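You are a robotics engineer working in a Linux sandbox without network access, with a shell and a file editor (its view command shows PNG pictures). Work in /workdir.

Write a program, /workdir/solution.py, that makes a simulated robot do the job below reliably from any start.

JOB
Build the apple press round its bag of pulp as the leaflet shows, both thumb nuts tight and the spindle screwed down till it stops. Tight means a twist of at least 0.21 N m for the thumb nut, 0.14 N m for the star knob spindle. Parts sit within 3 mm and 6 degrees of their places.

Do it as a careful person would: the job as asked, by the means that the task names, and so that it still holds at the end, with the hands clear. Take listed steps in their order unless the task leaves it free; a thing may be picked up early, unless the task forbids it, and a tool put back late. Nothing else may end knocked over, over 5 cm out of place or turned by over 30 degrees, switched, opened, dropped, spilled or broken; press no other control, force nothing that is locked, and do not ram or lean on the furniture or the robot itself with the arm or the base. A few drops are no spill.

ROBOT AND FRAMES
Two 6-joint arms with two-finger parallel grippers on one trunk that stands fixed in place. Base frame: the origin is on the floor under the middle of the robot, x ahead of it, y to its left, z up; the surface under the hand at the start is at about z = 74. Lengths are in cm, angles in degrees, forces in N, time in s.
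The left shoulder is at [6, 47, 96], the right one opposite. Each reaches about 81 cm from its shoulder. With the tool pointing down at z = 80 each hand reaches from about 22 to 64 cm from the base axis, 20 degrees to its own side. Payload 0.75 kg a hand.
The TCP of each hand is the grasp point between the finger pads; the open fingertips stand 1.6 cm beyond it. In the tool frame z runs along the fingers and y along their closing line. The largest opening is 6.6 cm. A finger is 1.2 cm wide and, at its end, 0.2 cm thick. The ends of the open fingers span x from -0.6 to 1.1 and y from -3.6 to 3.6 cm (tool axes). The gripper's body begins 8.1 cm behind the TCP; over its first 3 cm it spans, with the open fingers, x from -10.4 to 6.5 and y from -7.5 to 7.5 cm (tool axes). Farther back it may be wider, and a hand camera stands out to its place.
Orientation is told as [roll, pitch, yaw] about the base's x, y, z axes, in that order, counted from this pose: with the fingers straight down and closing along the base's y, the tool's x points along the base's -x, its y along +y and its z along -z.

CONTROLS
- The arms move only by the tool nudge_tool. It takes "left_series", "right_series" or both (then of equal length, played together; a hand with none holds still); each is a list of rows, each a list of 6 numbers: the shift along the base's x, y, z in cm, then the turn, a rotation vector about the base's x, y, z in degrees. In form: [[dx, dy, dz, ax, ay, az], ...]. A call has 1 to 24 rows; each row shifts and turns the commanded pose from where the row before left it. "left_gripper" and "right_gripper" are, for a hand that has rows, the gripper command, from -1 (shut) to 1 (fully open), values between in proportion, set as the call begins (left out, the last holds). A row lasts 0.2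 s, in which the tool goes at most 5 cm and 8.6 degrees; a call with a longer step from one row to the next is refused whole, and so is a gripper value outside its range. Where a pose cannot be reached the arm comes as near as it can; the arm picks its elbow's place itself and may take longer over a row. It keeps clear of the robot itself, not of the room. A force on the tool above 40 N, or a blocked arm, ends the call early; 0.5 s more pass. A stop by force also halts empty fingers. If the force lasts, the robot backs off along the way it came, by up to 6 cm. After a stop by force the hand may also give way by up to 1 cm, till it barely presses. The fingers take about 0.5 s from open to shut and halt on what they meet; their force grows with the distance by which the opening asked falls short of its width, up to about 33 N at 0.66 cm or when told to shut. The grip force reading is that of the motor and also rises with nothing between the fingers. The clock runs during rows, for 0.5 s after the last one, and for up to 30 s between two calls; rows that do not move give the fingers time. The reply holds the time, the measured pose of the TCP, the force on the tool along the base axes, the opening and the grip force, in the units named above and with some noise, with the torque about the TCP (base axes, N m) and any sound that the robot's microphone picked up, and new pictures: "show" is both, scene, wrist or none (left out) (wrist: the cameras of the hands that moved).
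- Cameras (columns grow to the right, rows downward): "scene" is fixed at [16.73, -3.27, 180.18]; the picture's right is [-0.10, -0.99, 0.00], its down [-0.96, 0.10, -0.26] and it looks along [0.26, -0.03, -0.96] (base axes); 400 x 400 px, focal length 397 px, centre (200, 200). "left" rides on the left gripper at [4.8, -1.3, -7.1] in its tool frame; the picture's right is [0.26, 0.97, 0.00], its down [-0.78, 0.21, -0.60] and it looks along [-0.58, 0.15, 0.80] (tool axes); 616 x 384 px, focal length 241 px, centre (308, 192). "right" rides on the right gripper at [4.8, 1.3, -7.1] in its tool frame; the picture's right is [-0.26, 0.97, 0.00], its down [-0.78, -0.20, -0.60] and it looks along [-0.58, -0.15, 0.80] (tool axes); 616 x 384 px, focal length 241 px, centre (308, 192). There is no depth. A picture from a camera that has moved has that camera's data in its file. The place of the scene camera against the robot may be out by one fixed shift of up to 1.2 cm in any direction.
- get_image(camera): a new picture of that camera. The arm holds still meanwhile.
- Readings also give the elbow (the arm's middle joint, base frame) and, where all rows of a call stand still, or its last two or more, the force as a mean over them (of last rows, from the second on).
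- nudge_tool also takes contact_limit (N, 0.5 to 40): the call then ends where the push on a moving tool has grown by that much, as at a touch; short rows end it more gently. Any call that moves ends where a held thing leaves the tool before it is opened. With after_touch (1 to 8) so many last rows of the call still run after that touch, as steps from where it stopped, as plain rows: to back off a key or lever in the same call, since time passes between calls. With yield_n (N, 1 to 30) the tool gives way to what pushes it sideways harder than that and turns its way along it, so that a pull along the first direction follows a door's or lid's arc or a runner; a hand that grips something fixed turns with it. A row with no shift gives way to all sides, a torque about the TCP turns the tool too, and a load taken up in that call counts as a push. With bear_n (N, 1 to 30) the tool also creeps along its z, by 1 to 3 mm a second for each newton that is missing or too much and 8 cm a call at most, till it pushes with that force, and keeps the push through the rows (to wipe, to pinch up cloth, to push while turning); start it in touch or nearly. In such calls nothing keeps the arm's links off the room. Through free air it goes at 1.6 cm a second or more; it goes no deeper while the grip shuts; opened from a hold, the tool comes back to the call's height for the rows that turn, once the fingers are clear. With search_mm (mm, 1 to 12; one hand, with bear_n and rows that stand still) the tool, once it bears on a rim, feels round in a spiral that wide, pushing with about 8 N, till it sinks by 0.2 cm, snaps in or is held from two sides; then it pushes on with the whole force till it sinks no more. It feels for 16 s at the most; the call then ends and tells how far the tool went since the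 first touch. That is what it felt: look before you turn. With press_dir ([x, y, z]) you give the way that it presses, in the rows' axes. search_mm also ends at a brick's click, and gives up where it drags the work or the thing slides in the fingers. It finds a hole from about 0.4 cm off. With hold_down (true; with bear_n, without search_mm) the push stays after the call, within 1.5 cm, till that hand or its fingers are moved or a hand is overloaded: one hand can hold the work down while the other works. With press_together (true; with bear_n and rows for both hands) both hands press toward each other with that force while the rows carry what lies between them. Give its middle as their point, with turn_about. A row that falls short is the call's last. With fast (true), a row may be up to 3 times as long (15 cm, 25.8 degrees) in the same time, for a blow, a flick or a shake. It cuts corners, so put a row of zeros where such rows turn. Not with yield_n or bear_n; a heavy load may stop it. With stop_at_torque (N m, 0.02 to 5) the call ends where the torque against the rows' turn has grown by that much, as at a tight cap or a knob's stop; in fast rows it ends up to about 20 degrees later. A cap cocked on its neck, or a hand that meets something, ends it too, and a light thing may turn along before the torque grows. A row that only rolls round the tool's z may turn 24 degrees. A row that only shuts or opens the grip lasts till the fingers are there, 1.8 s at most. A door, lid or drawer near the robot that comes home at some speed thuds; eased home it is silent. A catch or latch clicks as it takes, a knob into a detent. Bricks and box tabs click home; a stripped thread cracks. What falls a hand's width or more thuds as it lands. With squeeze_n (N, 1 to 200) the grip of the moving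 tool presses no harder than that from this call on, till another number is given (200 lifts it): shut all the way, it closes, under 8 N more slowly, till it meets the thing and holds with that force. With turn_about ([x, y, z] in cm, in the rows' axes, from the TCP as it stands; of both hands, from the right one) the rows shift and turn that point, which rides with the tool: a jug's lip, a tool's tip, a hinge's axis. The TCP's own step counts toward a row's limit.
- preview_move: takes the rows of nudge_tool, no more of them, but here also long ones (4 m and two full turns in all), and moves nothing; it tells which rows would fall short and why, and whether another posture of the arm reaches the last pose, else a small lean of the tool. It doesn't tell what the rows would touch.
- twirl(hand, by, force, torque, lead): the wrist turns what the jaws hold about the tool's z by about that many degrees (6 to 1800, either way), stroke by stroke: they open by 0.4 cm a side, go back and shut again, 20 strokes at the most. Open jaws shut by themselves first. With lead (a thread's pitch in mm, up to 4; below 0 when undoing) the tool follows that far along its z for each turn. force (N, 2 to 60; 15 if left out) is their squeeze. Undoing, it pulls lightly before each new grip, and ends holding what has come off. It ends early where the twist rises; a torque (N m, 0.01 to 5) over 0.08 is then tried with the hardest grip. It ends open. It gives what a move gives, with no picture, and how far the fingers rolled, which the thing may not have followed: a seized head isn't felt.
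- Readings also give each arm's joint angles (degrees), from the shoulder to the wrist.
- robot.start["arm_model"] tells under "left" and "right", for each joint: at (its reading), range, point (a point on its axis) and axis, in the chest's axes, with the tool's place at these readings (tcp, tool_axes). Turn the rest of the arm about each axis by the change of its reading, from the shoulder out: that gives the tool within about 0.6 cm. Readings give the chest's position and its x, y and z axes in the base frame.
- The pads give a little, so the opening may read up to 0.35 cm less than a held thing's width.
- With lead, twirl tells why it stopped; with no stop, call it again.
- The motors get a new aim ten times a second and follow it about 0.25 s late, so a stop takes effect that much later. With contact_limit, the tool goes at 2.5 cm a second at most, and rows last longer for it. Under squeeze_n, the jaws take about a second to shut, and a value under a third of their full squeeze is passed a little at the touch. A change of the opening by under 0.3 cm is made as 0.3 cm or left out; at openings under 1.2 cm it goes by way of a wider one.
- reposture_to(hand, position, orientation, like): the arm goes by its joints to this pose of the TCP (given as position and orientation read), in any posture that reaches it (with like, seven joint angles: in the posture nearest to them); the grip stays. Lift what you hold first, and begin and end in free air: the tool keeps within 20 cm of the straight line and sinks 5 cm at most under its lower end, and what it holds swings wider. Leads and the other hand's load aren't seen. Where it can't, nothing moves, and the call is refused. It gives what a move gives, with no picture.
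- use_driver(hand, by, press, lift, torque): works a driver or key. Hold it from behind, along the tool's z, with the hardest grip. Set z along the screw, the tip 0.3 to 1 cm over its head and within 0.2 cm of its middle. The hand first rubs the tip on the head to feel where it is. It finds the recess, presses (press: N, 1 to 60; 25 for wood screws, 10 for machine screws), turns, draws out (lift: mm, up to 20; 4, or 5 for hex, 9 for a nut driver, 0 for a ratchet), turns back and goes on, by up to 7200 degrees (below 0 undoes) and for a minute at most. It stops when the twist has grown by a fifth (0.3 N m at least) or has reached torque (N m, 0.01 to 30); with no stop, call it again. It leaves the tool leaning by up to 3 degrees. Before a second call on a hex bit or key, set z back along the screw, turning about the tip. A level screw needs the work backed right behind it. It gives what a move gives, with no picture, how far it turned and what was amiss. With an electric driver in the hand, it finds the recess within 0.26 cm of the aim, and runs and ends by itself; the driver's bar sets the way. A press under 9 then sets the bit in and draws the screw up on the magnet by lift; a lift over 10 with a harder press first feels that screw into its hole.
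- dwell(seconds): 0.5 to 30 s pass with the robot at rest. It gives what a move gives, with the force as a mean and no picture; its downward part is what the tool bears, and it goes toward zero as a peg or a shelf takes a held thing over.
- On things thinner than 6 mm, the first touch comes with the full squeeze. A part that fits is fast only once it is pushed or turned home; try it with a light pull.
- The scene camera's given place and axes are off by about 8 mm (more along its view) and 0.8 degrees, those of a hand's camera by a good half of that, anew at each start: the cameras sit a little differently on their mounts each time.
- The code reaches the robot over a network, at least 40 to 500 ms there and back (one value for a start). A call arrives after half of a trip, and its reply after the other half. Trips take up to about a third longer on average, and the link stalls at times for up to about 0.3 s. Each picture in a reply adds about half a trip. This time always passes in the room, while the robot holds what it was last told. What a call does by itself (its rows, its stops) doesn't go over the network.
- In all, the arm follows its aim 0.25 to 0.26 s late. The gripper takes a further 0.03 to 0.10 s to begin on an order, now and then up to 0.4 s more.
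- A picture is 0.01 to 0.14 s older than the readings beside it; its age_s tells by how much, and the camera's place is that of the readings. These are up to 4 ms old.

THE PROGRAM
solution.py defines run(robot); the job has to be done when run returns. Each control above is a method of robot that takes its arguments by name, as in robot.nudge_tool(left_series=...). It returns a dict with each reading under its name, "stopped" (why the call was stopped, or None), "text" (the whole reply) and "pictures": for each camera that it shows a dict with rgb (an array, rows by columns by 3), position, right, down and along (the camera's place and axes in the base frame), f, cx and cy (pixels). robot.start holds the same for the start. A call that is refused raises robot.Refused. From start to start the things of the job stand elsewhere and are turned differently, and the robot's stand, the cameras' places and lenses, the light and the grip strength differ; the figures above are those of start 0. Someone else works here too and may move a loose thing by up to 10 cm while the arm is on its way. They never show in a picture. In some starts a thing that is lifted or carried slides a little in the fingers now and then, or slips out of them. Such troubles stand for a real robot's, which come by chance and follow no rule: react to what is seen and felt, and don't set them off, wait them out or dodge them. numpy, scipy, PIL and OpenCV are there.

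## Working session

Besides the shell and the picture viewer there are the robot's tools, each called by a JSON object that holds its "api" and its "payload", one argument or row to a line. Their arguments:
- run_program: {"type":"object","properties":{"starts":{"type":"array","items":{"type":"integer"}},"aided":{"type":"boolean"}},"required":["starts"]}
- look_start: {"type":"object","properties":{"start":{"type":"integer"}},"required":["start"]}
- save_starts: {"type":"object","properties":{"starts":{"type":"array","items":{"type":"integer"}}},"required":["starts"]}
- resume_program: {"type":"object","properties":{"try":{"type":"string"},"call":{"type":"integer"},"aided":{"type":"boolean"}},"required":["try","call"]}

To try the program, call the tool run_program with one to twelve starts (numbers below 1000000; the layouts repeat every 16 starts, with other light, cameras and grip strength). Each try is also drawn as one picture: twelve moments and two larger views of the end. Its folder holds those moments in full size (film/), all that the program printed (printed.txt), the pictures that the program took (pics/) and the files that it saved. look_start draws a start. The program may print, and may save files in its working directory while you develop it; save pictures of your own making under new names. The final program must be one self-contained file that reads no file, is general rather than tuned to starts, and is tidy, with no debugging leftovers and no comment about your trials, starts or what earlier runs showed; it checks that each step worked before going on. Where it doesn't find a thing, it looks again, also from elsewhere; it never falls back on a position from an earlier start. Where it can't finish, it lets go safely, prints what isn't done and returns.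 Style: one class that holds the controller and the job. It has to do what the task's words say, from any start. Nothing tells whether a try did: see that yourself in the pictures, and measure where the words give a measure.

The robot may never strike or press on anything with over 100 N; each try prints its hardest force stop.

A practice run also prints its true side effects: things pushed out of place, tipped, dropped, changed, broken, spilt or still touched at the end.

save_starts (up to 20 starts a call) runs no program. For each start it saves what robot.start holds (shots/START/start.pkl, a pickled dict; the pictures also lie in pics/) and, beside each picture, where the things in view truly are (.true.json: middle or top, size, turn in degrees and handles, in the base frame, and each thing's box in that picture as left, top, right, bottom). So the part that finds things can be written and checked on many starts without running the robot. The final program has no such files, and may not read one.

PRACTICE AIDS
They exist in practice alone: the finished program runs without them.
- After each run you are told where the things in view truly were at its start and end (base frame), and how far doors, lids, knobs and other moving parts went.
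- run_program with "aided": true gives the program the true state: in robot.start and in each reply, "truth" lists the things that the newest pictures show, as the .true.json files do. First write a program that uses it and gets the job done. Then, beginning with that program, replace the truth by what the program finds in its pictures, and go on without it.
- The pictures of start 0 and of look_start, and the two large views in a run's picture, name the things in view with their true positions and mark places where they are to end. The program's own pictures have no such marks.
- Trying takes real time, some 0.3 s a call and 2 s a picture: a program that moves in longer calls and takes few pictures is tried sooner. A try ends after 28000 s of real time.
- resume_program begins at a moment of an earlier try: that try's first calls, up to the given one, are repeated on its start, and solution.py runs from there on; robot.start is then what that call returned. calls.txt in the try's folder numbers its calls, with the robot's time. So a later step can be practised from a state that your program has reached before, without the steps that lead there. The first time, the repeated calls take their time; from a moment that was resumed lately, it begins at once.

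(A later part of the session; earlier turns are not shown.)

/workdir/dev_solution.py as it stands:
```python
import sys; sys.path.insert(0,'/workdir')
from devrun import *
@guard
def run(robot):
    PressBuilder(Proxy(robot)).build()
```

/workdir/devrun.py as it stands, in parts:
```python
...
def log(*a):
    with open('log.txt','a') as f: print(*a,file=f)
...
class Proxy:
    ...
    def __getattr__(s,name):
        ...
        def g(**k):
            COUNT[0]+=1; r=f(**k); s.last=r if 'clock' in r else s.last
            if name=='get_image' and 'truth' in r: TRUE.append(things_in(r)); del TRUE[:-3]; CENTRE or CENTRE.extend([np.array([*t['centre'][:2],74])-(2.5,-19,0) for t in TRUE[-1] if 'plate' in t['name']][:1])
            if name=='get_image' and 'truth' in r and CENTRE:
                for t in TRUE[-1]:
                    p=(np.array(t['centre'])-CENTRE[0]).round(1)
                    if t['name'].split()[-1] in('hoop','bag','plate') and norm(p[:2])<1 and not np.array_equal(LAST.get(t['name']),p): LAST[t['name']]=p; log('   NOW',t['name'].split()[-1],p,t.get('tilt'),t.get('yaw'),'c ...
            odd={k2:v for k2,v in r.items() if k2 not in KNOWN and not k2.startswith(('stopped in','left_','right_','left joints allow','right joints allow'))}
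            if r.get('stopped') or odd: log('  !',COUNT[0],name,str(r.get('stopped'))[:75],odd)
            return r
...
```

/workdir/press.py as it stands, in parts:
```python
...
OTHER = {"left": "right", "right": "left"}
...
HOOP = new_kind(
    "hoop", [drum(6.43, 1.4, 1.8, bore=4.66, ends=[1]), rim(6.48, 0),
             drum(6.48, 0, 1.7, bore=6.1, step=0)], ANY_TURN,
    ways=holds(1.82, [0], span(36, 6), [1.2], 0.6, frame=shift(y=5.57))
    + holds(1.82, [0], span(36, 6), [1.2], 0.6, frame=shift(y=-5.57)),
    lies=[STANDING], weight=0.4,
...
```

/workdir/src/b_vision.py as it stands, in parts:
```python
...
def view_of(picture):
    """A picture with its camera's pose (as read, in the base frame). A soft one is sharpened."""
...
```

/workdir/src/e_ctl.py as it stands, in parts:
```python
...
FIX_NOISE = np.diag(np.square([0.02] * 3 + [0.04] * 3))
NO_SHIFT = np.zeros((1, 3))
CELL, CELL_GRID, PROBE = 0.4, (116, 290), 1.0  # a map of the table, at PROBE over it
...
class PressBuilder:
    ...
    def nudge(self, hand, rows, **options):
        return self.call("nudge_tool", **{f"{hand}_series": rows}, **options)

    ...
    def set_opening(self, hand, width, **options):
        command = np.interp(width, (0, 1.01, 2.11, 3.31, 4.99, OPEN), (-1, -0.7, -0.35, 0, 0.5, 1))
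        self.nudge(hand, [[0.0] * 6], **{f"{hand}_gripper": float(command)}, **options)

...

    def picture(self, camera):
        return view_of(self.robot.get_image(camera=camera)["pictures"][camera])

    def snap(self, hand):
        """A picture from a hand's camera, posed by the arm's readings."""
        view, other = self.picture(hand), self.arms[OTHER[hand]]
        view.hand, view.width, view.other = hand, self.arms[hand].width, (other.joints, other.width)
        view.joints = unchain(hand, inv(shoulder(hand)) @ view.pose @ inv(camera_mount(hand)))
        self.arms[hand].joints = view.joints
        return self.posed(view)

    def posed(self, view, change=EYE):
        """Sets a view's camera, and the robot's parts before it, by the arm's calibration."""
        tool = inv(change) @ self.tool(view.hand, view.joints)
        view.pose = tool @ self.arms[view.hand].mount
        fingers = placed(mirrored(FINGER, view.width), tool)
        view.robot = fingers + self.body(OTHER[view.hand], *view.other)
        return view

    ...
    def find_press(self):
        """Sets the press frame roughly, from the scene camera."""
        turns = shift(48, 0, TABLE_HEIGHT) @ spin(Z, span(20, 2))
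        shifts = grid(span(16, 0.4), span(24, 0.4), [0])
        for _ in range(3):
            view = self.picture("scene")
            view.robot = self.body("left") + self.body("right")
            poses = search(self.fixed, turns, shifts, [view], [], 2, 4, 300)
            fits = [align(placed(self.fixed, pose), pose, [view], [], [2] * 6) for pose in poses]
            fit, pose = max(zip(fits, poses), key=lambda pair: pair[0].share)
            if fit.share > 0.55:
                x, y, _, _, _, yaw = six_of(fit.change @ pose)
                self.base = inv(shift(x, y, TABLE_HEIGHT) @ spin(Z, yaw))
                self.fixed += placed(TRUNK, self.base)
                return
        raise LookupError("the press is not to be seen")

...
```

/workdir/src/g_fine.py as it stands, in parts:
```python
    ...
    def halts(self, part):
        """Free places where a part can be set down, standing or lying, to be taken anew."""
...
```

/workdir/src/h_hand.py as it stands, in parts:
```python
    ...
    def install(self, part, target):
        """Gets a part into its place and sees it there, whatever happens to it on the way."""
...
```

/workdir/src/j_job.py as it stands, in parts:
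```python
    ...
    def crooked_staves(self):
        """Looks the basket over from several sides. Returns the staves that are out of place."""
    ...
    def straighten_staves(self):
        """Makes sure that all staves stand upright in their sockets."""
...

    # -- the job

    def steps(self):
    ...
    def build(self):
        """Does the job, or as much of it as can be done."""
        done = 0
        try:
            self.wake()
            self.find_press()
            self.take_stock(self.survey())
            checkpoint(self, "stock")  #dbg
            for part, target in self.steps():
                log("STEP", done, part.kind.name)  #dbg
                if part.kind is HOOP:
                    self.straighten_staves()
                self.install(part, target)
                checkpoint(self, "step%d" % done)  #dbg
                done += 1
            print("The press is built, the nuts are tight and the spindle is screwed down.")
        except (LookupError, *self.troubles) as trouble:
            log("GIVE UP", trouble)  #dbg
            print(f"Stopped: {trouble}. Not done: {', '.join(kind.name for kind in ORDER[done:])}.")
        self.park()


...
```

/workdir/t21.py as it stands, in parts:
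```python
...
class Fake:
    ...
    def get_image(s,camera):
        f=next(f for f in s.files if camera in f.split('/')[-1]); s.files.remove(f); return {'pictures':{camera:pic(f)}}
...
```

```bash
cd /workdir; export OMP_NUM_THREADS=1 OPENBLAS_NUM_THREADS=1; python - <<'E'
p='src/e_ctl.py'; s=open(p).read()
a=s.index('    def picture(self, camera):'); b=s.index('    def posed(self')
s=s[:a]+'''    def snap(self, hand):
        """A picture from a hand's camera, posed by the readings that come with it."""
        view = view_of(self.nudge(hand, STILL, show="wrist")["pictures"][hand])
        arm, other = self.arms[hand], self.arms[OTHER[hand]]
        view.hand, view.joints, view.width = hand, arm.joints, arm.width
        view.other = other.joints, other.width
        return self.posed(view)

'''+s[b:]
s=s.replace('view = self.picture("scene")','view = view_of(self.robot.get_image(camera="scene")["pictures"]["scene"])')
s=s.replace('self.nudge(hand, [[0.0] * 6], **','self.nudge(hand, STILL, **')
s=s.replace('NO_SHIFT = np.zeros((1, 3))','NO_SHIFT, STILL = np.zeros((1, 3)), [[0.0] * 6]')
open(p,'w').write(s)
p='src/j_job.py'; s=open(p).read()
s=s.replace('''    # -- the job
''','''    def bind_staves(self, hoop, target):
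        """Puts the hoop on the upright staves; takes it off again if a stave is amiss under it."""
        for _ in range(3):
            self.straighten_staves()
            self.install(hoop, target)
            log("REVIEW under the hoop")  #dbg
            if not (self.crooked_staves() and self.crooked_staves()):
                return
            self.install(hoop, self.halts(hoop)[0])
        raise LookupError("the staves won't stay in their sockets")

    # -- the job
''')
s=s.replace('''                if part.kind is HOOP:
                    self.straighten_staves()
                self.install(part, target)
''','''                if part.kind is HOOP:
                    self.bind_staves(part, target)
                else:
                    self.install(part, target)
''')
open(p,'w').write(s)
s=open('devrun.py').read()
s=s.replace("if name=='get_image' and 'truth' in r","if r.get('pictures') and 'truth' in r")
open('devrun.py','w').write(s)
E
./build.sh; cat > solution.py <<'E'
def run(robot):
    for h in ('left','right'):
        r=robot.nudge_tool(**{h+'_series':[[0.0]*6]},show='wrist'); print(h,list(r['pictures']),r['clock'],r['stopped'],r['pictures'][h]['age_s'])
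E
```

```text
undefined set() unused set()
unknown attrs set() 2031 lines
```

{"api": "run_program", "payload": {
  "starts": [112],
  "aided": true
}}

```text
start 112: the program ran to its end; ended at 2 s after 2 calls; force stops 0; side effects: none; picture: runs/062_start112/film.png
truly, at the start (base frame, cm): stave middle [56.5, 26.0, 79.1], turned -90.0 degrees; stave middle [56.5, 20.2, 79.1], turned -90.0 degrees; stave middle [56.5, 14.4, 79.1], turned -90.0 degrees; stave middle [56.5, 8.6, 79.1], turned -90.0 degrees; stave middle [48.0, 26.0, 79.1], turned -90.0 degrees; stave middle [48.0, 20.2, 79.1], turned -90.0 degrees; stave middle [48.0, 14.4, 79.1], turned -90.0 degrees; stave middle [48.0, 8.6, 79.1], turned -90.0 degrees; stave middle [39.5, 26.0, 79.1], turned -90.0 degrees; stave middle [39.5, 20.2, 79.1], turned -90.0 degrees; steel hoop middle [32.5, -29.8, 75.8], turned 13.0 degrees; apple pulp bag middle [41.0, -44.1, 78.9], turned -95.0 degrees; pressing plate middle [50.5, -27.0, 76.8], turned -90.0 degrees; cross beam middle [58.5, -34.0, 76.9], turned -90.0 degrees; black sleeve middle [31.5, 12.4, 76.7], turned 36.0 degrees; black sleeve middle [27.7, -2.2, 74.8], turned -91.0 degrees
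truly, at the end (base frame, cm): stave middle [56.5, 26.0, 79.1], turned -90.0 degrees; stave middle [56.5, 20.2, 79.1], turned -90.0 degrees; stave middle [56.5, 14.4, 79.1], turned -90.0 degrees; stave middle [56.5, 8.6, 79.1], turned -90.0 degrees; stave middle [48.0, 26.0, 79.1], turned -90.0 degrees; stave middle [48.0, 20.2, 79.1], turned -90.0 degrees; stave middle [48.0, 14.4, 79.1], turned -90.0 degrees; stave middle [48.0, 8.6, 79.1], turned -90.0 degrees; stave middle [39.5, 26.0, 79.1], turned -90.0 degrees; stave middle [39.5, 20.2, 79.1], turned -90.0 degrees; steel hoop middle [32.5, -29.8, 75.8], turned 13.0 degrees; apple pulp bag middle [41.0, -44.1, 78.9], turned -95.0 degrees; pressing plate middle [50.5, -27.0, 76.8], turned -90.0 degrees; cross beam middle [58.5, -34.0, 76.9], turned -90.0 degrees; black sleeve middle [31.5, 12.4, 76.7], turned 36.0 degrees; black sleeve middle [27.7, -2.2, 74.8], turned -91.0 degrees
left ['left'] 0.8 None 0.037
right ['right'] 1.6 None 0.041
```

```bash
cd /workdir; cp dev_solution.py solution.py
```

```text
(no output)
```

{"api": "run_program", "payload": {
  "starts": [112,121,122,123,124,125,126,127,128,129],
  "aided": true
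}}

```text
start 112: the program ran to its end; ended at 2638 s after 1501 calls; force stops 0; side effects: none; picture: runs/063_start112/film.png
truly, at the start (base frame, cm): stave middle [56.5, 26.0, 79.1], turned -90.0 degrees; stave middle [56.5, 20.2, 79.1], turned -90.0 degrees; stave middle [56.5, 14.4, 79.1], turned -90.0 degrees; stave middle [56.5, 8.6, 79.1], turned -90.0 degrees; stave middle [48.0, 26.0, 79.1], turned -90.0 degrees; stave middle [48.0, 20.2, 79.1], turned -90.0 degrees; stave middle [48.0, 14.4, 79.1], turned -90.0 degrees; stave middle [48.0, 8.6, 79.1], turned -90.0 degrees; stave middle [39.5, 26.0, 79.1], turned -90.0 degrees; stave middle [39.5, 20.2, 79.1], turned -90.0 degrees; steel hoop middle [32.5, -29.8, 75.8], turned 13.0 degrees; apple pulp bag middle [41.0, -44.1, 78.9], turned -95.0 degrees; pressing plate middle [50.5, -27.0, 76.8], turned -90.0 degrees; cross beam middle [58.5, -34.0, 76.9], turned -90.0 degrees; black sleeve middle [31.5, 12.4, 76.7], turned 36.0 degrees; black sleeve middle [27.7, -2.2, 74.8], turned -91.0 degrees
truly, at the end (base frame, cm): stave middle [53.0, -9.6, 81.7], turned -106.0 degrees; stave middle [53.0, -6.4, 81.7], turned -73.0 degrees; stave middle [51.0, -12.2, 81.7], turned -144.0 degrees; stave middle [51.0, -3.7, 81.7], turned -37.0 degrees; stave middle [47.9, -13.3, 81.7], turned 180.0 degrees; stave middle [47.9, -2.6, 81.7], turned -1.0 degrees; stave middle [44.8, -12.2, 81.7], turned -37.0 degrees; stave middle [44.9, -3.6, 81.7], turned -144.0 degrees; stave middle [42.9, -9.6, 81.7], turned -71.0 degrees; stave middle [42.9, -6.3, 81.7], turned 71.0 degrees; steel hoop middle [48.0, -7.9, 85.5], turned 90.0 degrees; apple pulp bag middle [47.9, -8.0, 81.5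], turned -58.0 degrees; pressing plate middle [48.0, -7.9, 85.2], turned -74.0 degrees; cross beam middle [48.0, -7.9, 90.1], turned -90.0 degrees; thumb nut middle [48.0, 1.8, 91.7], turned -128.0 degrees; thumb nut middle [48.0, -17.8, 91.7], turned -94.0 degrees
The press is built, the nuts are tight and the spindle is screwed down.

start 121: the program ran to its end; ended at 2695 s after 1421 calls; force stops 0; side effects: none; picture: runs/063_start121/film.png
truly, at the start (base frame, cm): stave middle [51.5, 21.0, 79.1], turned -90.0 degrees; stave middle [51.5, 15.2, 79.1], turned -90.0 degrees; stave middle [51.5, 9.4, 79.1], turned -90.0 degrees; stave middle [51.5, 3.6, 79.1], turned -90.0 degrees; stave middle [43.0, 21.0, 79.1], turned -90.0 degrees; stave middle [43.0, 15.2, 79.1], turned -90.0 degrees; stave middle [43.0, 9.4, 79.1], turned -90.0 degrees; stave middle [43.0, 3.6, 79.1], turned -90.0 degrees; stave middle [34.5, 21.0, 79.1], turned -90.0 degrees; stave middle [34.5, 15.2, 79.1], turned -90.0 degrees; steel hoop middle [33.5, -34.5, 75.8], turned -90.0 degrees; apple pulp bag middle [33.5, -46.8, 78.9], turned -90.0 degrees; pressing plate middle [45.5, -32.0, 76.8], turned -90.0 degrees; cross beam middle [53.5, -39.0, 76.9], turned -90.0 degrees; black sleeve middle [47.6, 2.9, 76.7], turned -159.0 degrees; black sleeve middle [56.7, 23.4, 76.7], turned -98.0 degrees
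truly, at the end (base frame, cm): stave middle [48.0, -14.7, 81.7], turned -108.0 degrees; stave middle [48.0, -11.3, 81.7], turned -73.0 degrees; stave middle [46.1, -17.4, 81.7], turned -144.0 degrees; stave middle [46.0, -8.7, 81.7], turned -36.0 degrees; stave middle [43.0, -18.4, 81.7], turned 180.0 degrees; stave middle [43.0, -7.7, 81.7], turned -180.0 degrees; stave middle [39.8, -17.3, 81.7], turned -38.0 degrees; stave middle [39.8, -8.7, 81.7], turned -144.0 degrees; stave middle [38.0, -14.6, 81.7], turned -73.0 degrees; stave middle [37.9, -11.4, 81.7], turned 70.0 degrees; steel hoop middle [42.9, -13.0, 85.5], turned -47.0 degrees; apple pulp bag middle [43.0, -12.9, 81.5], turned -48.0 degrees; pressing plate middle [42.9, -13.0, 85.2], turned -71.0 degrees; cross beam middle [42.9, -13.1, 90.1], turned -90.0 degrees; black sleeve middle [42.9, -22.9, 87.5], turned -156.0 degrees; black sleeve middle [43.0, -3.3, 87.5], turned -103.0 degrees
The press is built, the nuts are tight and the spindle is screwed down.

start 122: the program ran to its end; ended at 2702 s after 1564 calls; force stops 0; side effects: none; picture: runs/063_start122/film.png
truly, at the start (base frame, cm): stave middle [61.5, 31.0, 79.1], turned -90.0 degrees; stave middle [61.5, 25.2, 79.1], turned -90.0 degrees; stave middle [61.5, 19.4, 79.1], turned -90.0 degrees; stave middle [61.5, 13.6, 79.1], turned -90.0 degrees; stave middle [53.0, 31.0, 79.1], turned -90.0 degrees; stave middle [53.0, 25.2, 79.1], turned -90.0 degrees; stave middle [53.0, 19.4, 79.1], turned -90.0 degrees; stave middle [53.0, 13.6, 79.1], turned -90.0 degrees; stave middle [44.5, 31.0, 79.1], turned -90.0 degrees; stave middle [44.5, 25.2, 79.1], turned -90.0 degrees; steel hoop middle [43.5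, -24.5, 75.8], turned -90.0 degrees; apple pulp bag middle [44.6, -44.0, 78.6], turned 151.0 degrees; pressing plate middle [55.5, -22.0, 76.8], turned -90.0 degrees; cross beam middle [63.5, -29.0, 76.9], turned -90.0 degrees; black sleeve middle [37.6, 16.4, 76.7], turned 89.0 degrees; black sleeve middle [32.9, 12.1, 74.8], turned -86.0 degrees
truly, at the end (base frame, cm): stave middle [58.0, -4.6, 81.7], turned -108.0 degrees; stave middle [56.1, -7.3, 81.7], turned -144.0 degrees; stave middle [52.9, -8.3, 81.7], turned -178.0 degrees; stave middle [52.9, 2.3, 81.7], turned 0.0 degrees; stave middle [49.9, -7.2, 81.7], turned -36.0 degrees; stave middle [49.8, 1.3, 81.7], turned -144.0 degrees; stave middle [48.0, -4.7, 81.7], turned -72.0 degrees; stave middle [47.9, -1.3, 81.7], turned 72.0 degrees; steel hoop middle [52.9, -3.0, 85.5], turned -173.0 degrees; apple pulp bag middle [52.9, -2.9, 81.5], turned -98.0 degrees; pressing plate middle [52.8, -3.1, 85.2], turned -132.0 degrees; cross beam middle [52.9, -3.0, 90.1], turned -90.0 degrees; black sleeve middle [53.0, 6.8, 87.5], turned 158.0 degrees; thumb nut middle [53.0, 6.8, 91.7], turned -49.0 degrees; thumb nut middle [53.0, -12.8, 91.7], turned 169.0 degrees; star knob spindle middle [52.9, -3.0, 90.9], turned 78.0 degrees
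The press is built, the nuts are tight and the spindle is screwed down.

start 123: the program ran to its end; ended at 3013 s after 1472 calls; force stops 0; side effects: none; picture: runs/063_start123/film.png
truly, at the start (base frame, cm): stave middle [61.5, 31.0, 79.1], turned -90.0 degrees; stave middle [61.5, 25.2, 79.1], turned -90.0 degrees; stave middle [61.5, 19.4, 79.1], turned -90.0 degrees; stave middle [61.5, 13.6, 79.1], turned -90.0 degrees; stave middle [53.0, 31.0, 79.1], turned -90.0 degrees; stave middle [53.0, 25.2, 79.1], turned -90.0 degrees; stave middle [53.0, 19.4, 79.1], turned -90.0 degrees; stave middle [53.0, 13.6, 79.1], turned -90.0 degrees; stave middle [44.5, 31.0, 79.1], turned -90.0 degrees; stave middle [44.5, 25.2, 79.1], turned -90.0 degrees; steel hoop middle [43.5, -24.5, 75.8], turned -90.0 degrees; apple pulp bag middle [39.5, -40.8, 78.9], turned -81.0 degrees; pressing plate middle [55.5, -22.0, 76.8], turned -90.0 degrees; cross beam middle [63.5, -29.0, 76.9], turned -90.0 degrees; black sleeve middle [47.9, 18.5, 76.7], turned 150.0 degrees; black sleeve middle [64.1, 26.6, 76.7], turned -179.0 degrees
truly, at the end (base frame, cm): stave middle [58.0, -4.7, 81.7], turned -107.0 degrees; stave middle [52.9, -8.3, 81.7], turned -179.0 degrees; stave middle [49.8, -7.2, 81.7], turned -36.0 degrees; stave middle [47.8, -4.6, 81.7], turned -72.0 degrees; stave middle [47.9, -1.3, 81.7], turned -108.0 degrees; steel hoop middle [52.9, -3.0, 85.5], turned -164.0 degrees; apple pulp bag middle [52.9, -3.0, 81.5], turned 18.0 degrees; pressing plate middle [53.0, -3.1, 85.2], turned -34.0 degrees; cross beam middle [53.0, -2.9, 90.1], turned -90.0 degrees; thumb nut middle [53.0, 6.8, 91.7], turned -180.0 degrees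; thumb nut middle [52.9, -12.8, 91.7], turned 170.0 degrees; star knob spindle middle [53.0, -2.9, 90.9], turned 167.0 degrees
Trouble: the left arm stopped short: stopped in row 2 (left hand): the held thing left the tool; the commanded pose is now the measured one.
Trouble: neither hand can take the stave to its place.
Trouble: the right arm stopped short: stopped in row 14 (right hand): the held thing left the tool; the commanded pose is now the measured one.
The press is built, the nuts are tight and the spindle is screwed down.

start 124: the program ran to its end; ended at 3094 s after 1550 calls; force stops 0; side effects: none; picture: runs/063_start124/film.png
truly, at the start (base frame, cm): stave middle [61.5, 26.0, 79.1], turned -90.0 degrees; stave middle [61.5, 20.2, 79.1], turned -90.0 degrees; stave middle [61.5, 14.4, 79.1], turned -90.0 degrees; stave middle [61.5, 8.6, 79.1], turned -90.0 degrees; stave middle [53.0, 26.0, 79.1], turned -90.0 degrees; stave middle [53.0, 20.2, 79.1], turned -90.0 degrees; stave middle [53.0, 14.4, 79.1], turned -90.0 degrees; stave middle [53.0, 8.6, 79.1], turned -90.0 degrees; stave middle [44.5, 26.0, 79.1], turned -90.0 degrees; stave middle [44.5, 20.2, 79.1], turned -90.0 degrees; steel hoop middle [43.5, -29.5, 75.8], turned -90.0 degrees; apple pulp bag middle [46.7, -51.3, 78.1], turned -17.0 degrees; pressing plate middle [55.5, -27.0, 76.8], turned -90.0 degrees; cross beam middle [63.5, -34.0, 76.9], turned -90.0 degrees; black sleeve middle [31.8, -2.3, 74.8], turned 94.0 degrees; black sleeve middle [35.3, -10.7, 76.7], turned -118.0 degrees
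truly, at the end (base frame, cm): stave middle [58.0, -9.6, 81.7], turned -107.0 degrees; stave middle [53.0, -13.3, 81.7], turned -180.0 degrees; stave middle [53.0, -2.7, 81.7], turned -1.0 degrees; stave middle [49.9, -12.3, 81.7], turned -36.0 degrees; stave middle [49.8, -3.6, 81.7], turned -145.0 degrees; stave middle [47.9, -9.7, 81.7], turned -72.0 degrees; stave middle [47.9, -6.3, 81.7], turned -109.0 degrees; steel hoop middle [52.9, -8.0, 85.5], turned 0.0 degrees; apple pulp bag middle [52.9, -8.0, 81.5], turned 65.0 degrees; pressing plate middle [53.0, -8.0, 85.2], turned -78.0 degrees; cross beam middle [52.9, -8.0, 90.1], turned -90.0 degrees; black sleeve middle [53.0, 1.8, 87.5], turned -25.0 degrees; thumb nut middle [53.0, 1.8, 91.7], turned 133.0 degrees; thumb nut middle [53.0, -17.8, 91.7], turned 39.0 degrees; star knob spindle middle [52.9, -8.0, 90.9], turned 171.0 degrees
Trouble: the stave has slid in the fingers.
The press is built, the nuts are tight and the spindle is screwed down.

start 125: the program ran to its end; ended at 2867 s after 1574 calls; force stops 0; side effects: none; picture: runs/063_start125/film.png
truly, at the start (base frame, cm): stave middle [61.5, 26.0, 79.1], turned -90.0 degrees; stave middle [61.5, 20.2, 79.1], turned -90.0 degrees; stave middle [61.5, 14.4, 79.1], turned -90.0 degrees; stave middle [61.5, 8.6, 79.1], turned -90.0 degrees; stave middle [53.0, 26.0, 79.1], turned -90.0 degrees; stave middle [53.0, 20.2, 79.1], turned -90.0 degrees; stave middle [53.0, 14.4, 79.1], turned -90.0 degrees; stave middle [53.0, 8.6, 79.1], turned -90.0 degrees; stave middle [44.5, 26.0, 79.1], turned -90.0 degrees; stave middle [44.5, 20.2, 79.1], turned -90.0 degrees; steel hoop middle [40.5, -33.1, 75.8],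 turned 76.0 degrees; apple pulp bag middle [43.1, -51.9, 78.0], turned 13.0 degrees; pressing plate middle [55.5, -27.0, 76.8], turned -90.0 degrees; cross beam middle [63.5, -34.0, 76.9], turned -90.0 degrees; black sleeve middle [35.9, -9.3, 76.7], turned 12.0 degrees; black sleeve middle [36.2, -3.1, 76.7], turned -68.0 degrees
truly, at the end (base frame, cm): stave middle [58.0, -6.4, 81.7], turned -71.0 degrees; stave middle [56.0, -3.7, 81.7], turned -35.0 degrees; stave middle [53.0, -13.4, 81.7], turned 180.0 degrees; stave middle [53.0, -2.7, 81.7], turned -2.0 degrees; stave middle [49.8, -12.4, 81.7], turned -36.0 degrees; stave middle [49.8, -3.8, 81.7], turned -144.0 degrees; stave middle [47.9, -9.7, 81.7], turned -72.0 degrees; stave middle [47.9, -6.4, 81.7], turned -109.0 degrees; steel hoop middle [52.9, -8.0, 85.5], turned -2.0 degrees; apple pulp bag middle [52.9, -8.2, 81.5], turned -5.0 degrees; pressing plate middle [53.0, -8.0, 85.2], turned -90.0 degrees; cross beam middle [53.0, -8.0, 90.1], turned -90.0 degrees; black sleeve middle [53.0, 1.7, 87.5], turned -18.0 degrees; thumb nut middle [53.0, 1.8, 91.7], turned -45.0 degrees; thumb nut middle [52.9, -17.8, 91.7], turned -8.0 degrees; star knob spindle middle [53.0, -8.0, 90.9], turned 53.0 degrees
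Trouble: there is no free way for the right arm.
Trouble: there is no free way for the right arm.
The press is built, the nuts are tight and the spindle is screwed down.

start 126: the program ran to its end; ended at 2739 s after 1593 calls; force stops 0; side effects: none; picture: runs/063_start126/film.png
truly, at the start (base frame, cm): stave middle [61.5, 31.0, 79.1], turned -90.0 degrees; stave middle [61.5, 25.2, 79.1], turned -90.0 degrees; stave middle [61.5, 19.4, 79.1], turned -90.0 degrees; stave middle [61.5, 13.6, 79.1], turned -90.0 degrees; stave middle [53.0, 31.0, 79.1], turned -90.0 degrees; stave middle [53.0, 25.2, 79.1], turned -90.0 degrees; stave middle [53.0, 19.4, 79.1], turned -90.0 degrees; stave middle [53.0, 13.6, 79.1], turned -90.0 degrees; stave middle [44.5, 31.0, 79.1], turned -90.0 degrees; stave middle [44.5, 25.2, 79.1], turned -90.0 degrees; steel hoop middle [39.3, -26.9, 75.8], turned -69.0 degrees; apple pulp bag middle [53.4, -49.5, 78.0], turned 62.0 degrees; pressing plate middle [55.5, -22.0, 76.8], turned -90.0 degrees; cross beam middle [63.5, -29.0, 76.9], turned -90.0 degrees; black sleeve middle [56.1, 14.6, 76.7], turned -44.0 degrees; black sleeve middle [36.1, 28.2, 76.7], turned 2.0 degrees
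truly, at the end (base frame, cm): stave middle [58.0, -4.6, 81.7], turned -107.0 degrees; stave middle [56.0, -7.3, 81.7], turned -143.0 degrees; stave middle [52.9, -8.3, 81.7], turned 180.0 degrees; stave middle [49.8, -7.3, 81.7], turned -38.0 degrees; stave middle [49.9, 1.3, 81.7], turned -144.0 degrees; stave middle [48.0, -4.7, 81.7], turned -72.0 degrees; stave middle [48.0, -1.3, 81.7], turned -109.0 degrees; steel hoop middle [53.0, -2.9, 85.5], turned 11.0 degrees; apple pulp bag middle [53.0, -3.0, 81.5], turned 142.0 degrees; pressing plate middle [53.0, -3.0, 85.2], turned -140.0 degrees; cross beam middle [52.9, -3.0, 90.1], turned -90.0 degrees; thumb nut middle [53.0, 6.8, 91.7], turned -95.0 degrees; thumb nut middle [53.0, -12.8, 91.7], turned 95.0 degrees; star knob spindle middle [52.9, -3.0, 90.9], turned 61.0 degrees
Trouble: the nut isn't where it was.
Trouble: the spindle has slid in the fingers.
Trouble: the spindle has slid in the fingers.
The press is built, the nuts are tight and the spindle is screwed down.

start 127: the program ran to its end; ended at 1511 s after 744 calls; force stops 0; side effects: none; picture: runs/063_start127/film.png
truly, at the start (base frame, cm): stave middle [56.5, 26.0, 79.1], turned -90.0 degrees; stave middle [56.5, 20.2, 79.1], turned -90.0 degrees; stave middle [56.5, 14.4, 79.1], turned -90.0 degrees; stave middle [56.5, 8.6, 79.1], turned -90.0 degrees; stave middle [48.0, 26.0, 79.1], turned -90.0 degrees; stave middle [48.0, 20.2, 79.1], turned -90.0 degrees; stave middle [48.0, 14.4, 79.1], turned -90.0 degrees; stave middle [48.0, 8.6, 79.1], turned -90.0 degrees; stave middle [39.5, 26.0, 79.1], turned -90.0 degrees; stave middle [39.5, 20.2, 79.1], turned -90.0 degrees; steel hoop middle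 [32.6, -34.0, 75.8], turned 118.0 degrees; apple pulp bag middle [41.7, -52.5, 78.0], turned -157.0 degrees; pressing plate middle [50.5, -27.0, 76.8], turned -90.0 degrees; cross beam middle [58.5, -34.0, 76.9], turned -90.0 degrees; black sleeve middle [53.4, 14.0, 76.7], turned -106.0 degrees; black sleeve middle [35.3, -18.4, 76.7], turned 85.0 degrees
truly, at the end (base frame, cm): stave middle [53.0, -9.6, 81.7], turned -108.0 degrees; stave middle [53.1, -6.4, 81.7], turned -72.0 degrees; stave middle [50.9, -12.0, 81.8], turned -144.0 degrees; stave middle [51.1, -3.7, 81.7], turned -37.0 degrees; stave middle [48.0, -13.5, 81.8], turned -180.0 degrees; stave middle [47.9, -2.7, 81.7], turned 0.0 degrees; stave middle [45.2, -12.5, 81.8], turned -35.0 degrees; stave middle [44.8, -3.7, 81.7], turned -145.0 degrees; stave middle [43.3, -9.5, 81.8], turned -72.0 degrees; stave middle [42.9, -6.3, 81.7], turned 72.0 degrees; steel hoop middle [46.2, -15.9, 81.9], turned 78.0 degrees; apple pulp bag middle [41.7, -52.5, 78.0], turned -157.0 degrees; pressing plate middle [50.5, -27.0, 76.8], turned -90.0 degrees; cross beam middle [58.5, -34.0, 76.9], turned -90.0 degrees; black sleeve middle [53.4, 14.0, 76.7], turned -106.0 degrees; black sleeve middle [35.3, -18.4, 76.7], turned 85.0 degrees
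Trouble: the right arm stopped short: stopped in row 23 (right hand): the held thing left the tool; the commanded pose is now the measured one.
Stopped: the hoop is nowhere to be seen. Not done: hoop, bag, plate, sleeve, sleeve, beam, nut, nut, spindle.

start 128: the program ran to its end; ended at 3222 s after 1690 calls; force stops 0; side effects: none; picture: runs/063_start128/film.png
truly, at the start (base frame, cm): stave middle [56.5, 26.0, 79.1], turned -90.0 degrees; stave middle [56.5, 20.2, 79.1], turned -90.0 degrees; stave middle [56.5, 14.4, 79.1], turned -90.0 degrees; stave middle [56.5, 8.6, 79.1], turned -90.0 degrees; stave middle [48.0, 26.0, 79.1], turned -90.0 degrees; stave middle [48.0, 20.2, 79.1], turned -90.0 degrees; stave middle [48.0, 14.4, 79.1], turned -90.0 degrees; stave middle [48.0, 8.6, 79.1], turned -90.0 degrees; stave middle [39.5, 26.0, 79.1], turned -90.0 degrees; stave middle [39.5, 20.2, 79.1], turned -90.0 degrees; steel hoop middle [32.5, -29.8, 75.8], turned 12.0 degrees; apple pulp bag middle [41.0, -44.1, 78.9], turned -95.0 degrees; pressing plate middle [50.5, -27.0, 76.8], turned -90.0 degrees; cross beam middle [58.5, -34.0, 76.9], turned -90.0 degrees; black sleeve middle [31.5, 12.4, 76.7], turned 36.0 degrees; black sleeve middle [27.7, -2.3, 74.8], turned -91.0 degrees
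truly, at the end (base frame, cm): stave middle [52.9, -9.7, 81.7], turned -107.0 degrees; stave middle [52.9, -6.4, 81.7], turned -72.0 degrees; stave middle [51.0, -12.4, 81.7], turned -144.0 degrees; stave middle [51.1, -3.8, 81.7], turned -36.0 degrees; stave middle [47.9, -13.3, 81.7], turned 179.0 degrees; stave middle [48.0, -2.8, 81.7], turned -1.0 degrees; stave middle [44.9, -12.3, 81.7], turned -36.0 degrees; stave middle [44.8, -3.8, 81.7], turned -144.0 degrees; stave middle [42.9, -9.7, 81.7], turned -72.0 degrees; stave middle [43.0, -6.4, 81.7], turned 72.0 degrees; steel hoop middle [47.9, -8.1, 85.5], turned 90.0 degrees; apple pulp bag middle [48.0, -7.9, 81.5], turned -75.0 degrees; pressing plate middle [48.1, -8.0, 85.2], turned -71.0 degrees; cross beam middle [48.0, -8.0, 90.1], turned -91.0 degrees; black sleeve middle [48.0, 1.8, 87.5], turned 115.0 degrees; thumb nut middle [48.0, 1.8, 91.7], turned -154.0 degrees
The press is built, the nuts are tight and the spindle is screwed down.

start 129: the program ran to its end; ended at 2360 s after 1293 calls; force stops 0; side effects: none; picture: runs/063_start129/film.png
truly, at the start (base frame, cm): stave middle [56.5, 36.0, 79.1], turned -90.0 degrees; stave middle [56.5, 30.2, 79.1], turned -90.0 degrees; stave middle [56.5, 24.4, 79.1], turned -90.0 degrees; stave middle [56.5, 18.6, 79.1], turned -90.0 degrees; stave middle [48.0, 36.0, 79.1], turned -90.0 degrees; stave middle [48.0, 30.2, 79.1], turned -90.0 degrees; stave middle [48.0, 24.4, 79.1], turned -90.0 degrees; stave middle [48.0, 18.6, 79.1], turned -90.0 degrees; stave middle [39.5, 36.0, 79.1], turned -90.0 degrees; stave middle [39.5, 30.2, 79.1], turned -90.0 degrees; steel hoop middle [38.5, -19.5, 75.8], turned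 -90.0 degrees; apple pulp bag middle [36.6, -33.9, 78.9], turned -48.0 degrees; pressing plate middle [50.5, -17.0, 76.8], turned -90.0 degrees; cross beam middle [58.5, -24.0, 76.9], turned -90.0 degrees; black sleeve middle [34.3, 20.4, 76.7], turned -57.0 degrees; black sleeve middle [52.4, 18.6, 76.7], turned 25.0 degrees
truly, at the end (base frame, cm): stave middle [51.1, -2.2, 81.7], turned -144.0 degrees; stave middle [47.9, -3.3, 81.7], turned 0.0 degrees; stave middle [47.9, 7.4, 81.7], turned 0.0 degrees; stave middle [44.8, -2.2, 81.7], turned -36.0 degrees; stave middle [44.8, 6.4, 81.7], turned 36.0 degrees; stave middle [42.8, 0.5, 81.7], turned -71.0 degrees; stave middle [42.9, 3.8, 81.7], turned -108.0 degrees; steel hoop middle [48.0, 2.1, 85.5], turned -179.0 degrees; apple pulp bag middle [48.0, 2.2, 81.5], turned -141.0 degrees; pressing plate middle [47.9, 2.2, 85.2], turned -101.0 degrees; cross beam middle [48.0, 2.1, 90.1], turned -90.0 degrees; black sleeve middle [47.9, -7.7, 87.5], turned 65.0 degrees; thumb nut middle [47.9, 11.9, 91.7], turned 136.0 degrees; thumb nut middle [47.9, -7.7, 91.7], turned 64.0 degrees; star knob spindle middle [48.0, 2.1, 90.9], turned -158.0 degrees
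Trouble: the right arm stopped short: stopped in row 2 (right hand): the held thing left the tool; the commanded pose is now the measured one.
The press is built, the nuts are tight and the spindle is screwed down.
```

```bash
cd /workdir; export OMP_NUM_THREADS=1; python st.py 063; awk '/^STEP 10/{f=1} f' runs/063_start127/log.txt | grep -v "fix \|review" | cut -c1-170 | head -40; sed -n 1,60p src/f_find.py
```

```text
112  0:L36.sR24.s 1:L36.sR24.s 2:L36..sR6.s 3:L30.sR24.s 4:L24.sR12..s 5:L48..s 6:L48.ss 7:L36.s 8:L30.s 9:L36.ss 10:R0.ss 11:R12.sss 12:R12.ss 13:L24.s 14:R60.s 15:R18.ss 16:L30.s 17:L12.sR6.s 18:R48.s END
121  0:L30..sR6.s 1:L30.sR12.s 2:L30.sR6.s 3:L36..sR0.s 4:L30.sR12.s 5:L42.s 6:L54.s 7:L36..s 8:L36.s 9:L48.s 10:R0.ss 11:R0.ss 12:R0.ss 13:?L30.ss 14:L24.sR6.s 15:R0.ss 16:L30.s 17:R0.s 18:R72.s END
122  0:L30.sL60..ss 1:L30..sR42.s 2:L48.s 3:L30..sR42.s 4:L24....sR36.s 5:L42.s 6:L42.ss 7:L36..s 8:L30.s 9:L30.s 10:??R24.ss 11:R30.ssssR30.ssssR30.sss 12:R30.sss 13:L30.s 14:L66.ss 15:R42.ss 16:L24.s 17:R24.s 18:R42.s END
123  0:L30.sL60.s 1:L30.sR42.s 2:L24.sL54.s 3:L30.....!??!??R36.s 4:L24.sR36.s 5:L42.s 6:L48.s 7:L36.s 8:L30..s 9:L30.s 10:R24.ss 11:R30.ss 12:R30!?R30.ss 13:L30.s 14:L12.sR18.s 15:R36.s 16:L30.s 17:L84.s 18:R54..s END
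124  0:L42..sR48.s 1:L42.sR36.s 2:L36!L35..sR12..ss 3:L36.sR30.s 4:L36.sR36.s 5:L60..s 6:L60.ss 7:L36.s 8:L48.sR18..s 9:L48.s 10:R12.ss 11:R24.sss 12:R24.ss 13:R66.s 14:R12.s 15:R30.ss 16:L36.s 17:R42.s 18:R54.s END
125  0:L36.sR48.s 1:L36.sR30.s 2:L36.sR12.s 3:L42.sR30.s 4:L36.sR30.s 5:L60.s 6:L60..s 7:L36.s 8:L54.sR12.s 9:L54..s 10:R12.ss 11:R24.ssssR24!R24!R24.sss 12:R24.ss 13:L36..ss 14:R12.s 15:R36.ss 16:L36.s 17:R24.s 18:R78.s END
126  0:L30.sL60.s 1:L30..sR42..s 2:L24.sL54.s 3:L30.sR42..s 4:L24.sR36...s 5:L42..s 6:L48..s 7:L36.s 8:L30.s 9:L30..s 10:R24.ss 11:R30.ss 12:R30.sss 13:L30.s 14:L30.sR18.s 15:R42.s 16:L30!?L30.s 17:R18.s 18:R42...!R52........!R63.s END
127  0:L36.sR30.s 1:L36.sR24.s 2:L36.sR6.s 3:L30.sR24.s 4:L24.sR12.s 5:L48.s 6:L48.s 7:L36...s.s 8:L30.s 9:L36.s 10:R6!???????? END
128  0:L24.sR12.s 1:L36.sR24.s 2:L36.sR6.s 3:L30.sR24.s 4:L24.sR12.s 5:L48.s 6:L48.s 7:L36..s 8:L30.s 9:L36.s 10:R0.ss 11:R12.sssR18.ss 12:R12.ss 13:L24.s 14:R60.s 15:R18..s 16:L30.s 17:L12.ssR0.s 18:R48.s END
129  0:L30.s 1:L18.s 2:L30.s 3:L12.s 4:L48.s 5:L12.s 6:L24.s 7:L12.s 8:L12.s 9:L12.s 10:R24!?R24.ss 11:R36.ss 12:R30.ss 13:L6.s 14:L42.ss 15:R42......s 16:L12.s 17:L42.s 18:R48.ss END
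STEP 10 hoop
MOVE hoop right w1.82 h2.12 t6 cost 1.3 drop 0.00 [-15.4 -26.    0.9]->[ 0.   0.  10.6]
part [-0.02 -0.09  0.02 -0.29 -0.28  0.  ] 0.83 76
  [s72 call 661]
   TRUE hoop free 1 [-15.4 -26.    1.8] minus est [ 0.04  0.04 -0.02] 0 yaw 118.0 20.0
shut 1.68 1.82 [0.09 0.01 0.15]
lift [-0.17  0.02 -0.22] 1.68 [ 0.6 -0.1 -5.3]
  ! 669 nudge_tool stopped in row 23 (right hand): the held thing left the tool; the commanded {}
TROUBLE the right arm stopped short: stopped in row 23 (right hand): the held thing left the tool; the commanded pose is now the measured one [3.0, 0.0]
identify hoop False False w 0.62 s 0.49 c 0.23 109 1 [  3.73 -29.14   1.57] [ 0.   -0.01  1.  ]
  [s73 call 677]
   TRUE hoop free 1 [-1.8 -7.9  7.9] minus est [-5.53 21.24  6.33] 55 yaw 78.0 0.0
identify hoop False False w 0.65 s 0.57 c 0.01 144 1 [-2.32  1.8   5.44] [-0.01 -0.    1.  ]
  [s74 call 687]
   TRUE hoop free 1 [-1.8 -7.9  7.9] minus est [ 0.52 -9.7   2.46] 55 yaw 78.0 0.0
identify hoop False False w 0.65 s 0.57 c 0.01 144 1 [-2.32  1.8   5.44] [-0.01 -0.    1.  ]
  [s75 call 697]
   TRUE hoop free 1 [-1.8 -7.9  7.9] minus est [ 0.52 -9.7   2.46] 55 yaw 78.0 0.0
identify hoop False False w 0.58 s 0.46 c 0.21 130 1 [-1.85 -2.04  5.56] [ 0.02 -0.    1.  ]
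  [s76 call 706]
   TRUE hoop free 1 [-1.8 -7.9  7.9] minus est [ 0.05 -5.86  2.34] 55 yaw 78.0 0.0
identify hoop False False w 0.62 s 0.43 c 0.45 130 2 [ 0.74  1.01 11.89] [-0.31 -0.09  0.95]
  [s77 call 713]
   TRUE hoop free 2 [-1.8 -7.9  7.9] minus est [-2.54 -8.91 -3.99] 55 yaw 78.0 127.9
identify hoop False False w 0.61 s 0.44 c 0.39 149 3 [ 1.08  0.93 12.28] [-0.22 -0.1   0.97]
  [s78 call 721]
   TRUE hoop free 2 [-1.8 -7.9  7.9] minus est [-2.88 -8.83 -4.38] 55 yaw 78.0 128.9
identify hoop False False w 0.61 s 0.44 c 0.39 149 3 [ 1.08  0.93 12.28] [-0.22 -0.1   0.97]
  [s79 call 732]
   TRUE hoop free 2 [-1.8 -7.9  7.9] minus est [-2.88 -8.83 -4.38] 55 yaw 78.0 128.9
identify hoop False False w 0.61 s 0.44 c 0.39 149 3 [ 1.08  0.93 12.28] [-0.22 -0.1   0.97]
  [s80 call 738]
   TRUE hoop free 2 [-1.8 -7.9  7.9] minus est [-2.88 -8.83 -4.38] 55 yaw 78.0 128.9
GIVE UP the hoop is nowhere to be seen
END calls 744 wall 945 cpu 142

    # -- finding the parts

    def lay_out(self, view, things):
        """Adds to a view the colours just over the table, of the ground there and of the light."""
        eye = view.pose[:3, 3]
        hits = CELLS + (CELLS - eye) * (PROBE / (eye[Z] - CELLS[:, Z:]))
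        view.seen = (norm(CELLS - eye, axis=1) < 48) & (hits[:, X] > TABLE[0])
        view.seen[view.seen] = in_sight(view, hits[view.seen], things)
        view.colour = tint_at(view, CELLS.reshape(*CELL_GRID, 3)).reshape(-1, 3)
        view.ground = WOOD * ~on_board(hits)[:, None]
        light = view.colour - view.ground
        usual = np.median(light[view.seen], 0) if view.seen.any() else 0
        levels = ((light - usual) * 100 * view.seen[:, None] + 128).clip(0, 255).astype(np.uint8)
        levels = cv2.medianBlur(levels.reshape(*CELL_GRID, 3), 45).reshape(-1, 3)
        view.light = usual - 1.28 + levels / 100

    def seeds(self, kind, views, others):
        """The free places on the table whose colour is most like that of this sort of part."""
        looks = sum(view.seen for view in views)
        votes = sum(view.seen * likeness(kind, view.colour - view.light, view.ground)
                    for view in views)
        radius = norm(grid(span(12, CELL), span(12, CELL)), axis=1).reshape(61, 61)
        patch = ((radius >= kind.radii[0]) & (radius <= kind.radii[1])).astype(float)

        def over_patch(values):
            return cv2.filter2D((values / (looks + 0.3)).reshape(CELL_GRID), -1,
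                                patch / patch.sum(), borderType=cv2.BORDER_CONSTANT).ravel()

        free = distance(others, CELLS, 1) > 0.7
        score = free * over_patch(votes) / (0.3 + 0.7 * over_patch(looks))
        least = max(0.4 * score.max(), 0.1 * min(1, 3 / kind.radii[1]))
        while score.max() > least:
            best = score.argmax()
            score[norm(CELLS - CELLS[best], axis=1) < 2.4] = 0
            yield CELLS[best] - (0, 0, PROBE)

    def guesses(self, part, views, others):
        """Sets of poses and shifts to try: askew where the part was, at rest on likely spots."""
        kind, tilts, spots = part.kind, grid(span(24, 6), span(24, 6)), []
        around = [span(1.2 + 0.2 * kind.radii[1], 0.135 + 0.022 * kind.radii[1])] * 2
        for pose in [] if part.pose is None else [part.pose] + part.haunts:
            core = shift(*(pose @ kind.core)[:3, 3])
            if all(norm(core[:3, 3] - spot) > 0.5 for spot in spots):
                yield (core @ spin(X, tilts[:, 0]) @ spin(Y, tilts[:, 1]) @ inv(core) @ pose,
                       grid(span(1.2, 0.2), span(1.2, 0.2), np.arange(-0.4, 2, 0.2)))
                spots.append(core[:3, 3])
        spots += islice(self.seeds(kind, views, others[2:]), 20 if kind.radii[1] < 3 else 8)
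        for spot in spots:
            levels = np.unique(on_board(spot + grid(*[(-2, 0, 2)] * 2, [0])) * BOARD_TOP)
            yield shift(*spot[:2], levels[-1]) @ kind.rests, grid(*around, levels - levels[-1])
        for spot in TRAY_SPOTS if part.looks > 1 else ():
            yield shift(*spot) @ kind.rests, grid(*around, (0, SOCKET_RIM - SOCKET_FLOOR))

    def best_fit(self, kind, poses, shifts, views, others):
        """The best fit of a sort of part that starts from any of these poses and shifts.

        Its worth grows with the edges and the colour that agree, and falls if it would float in
        the air or stick in something.
        """
```

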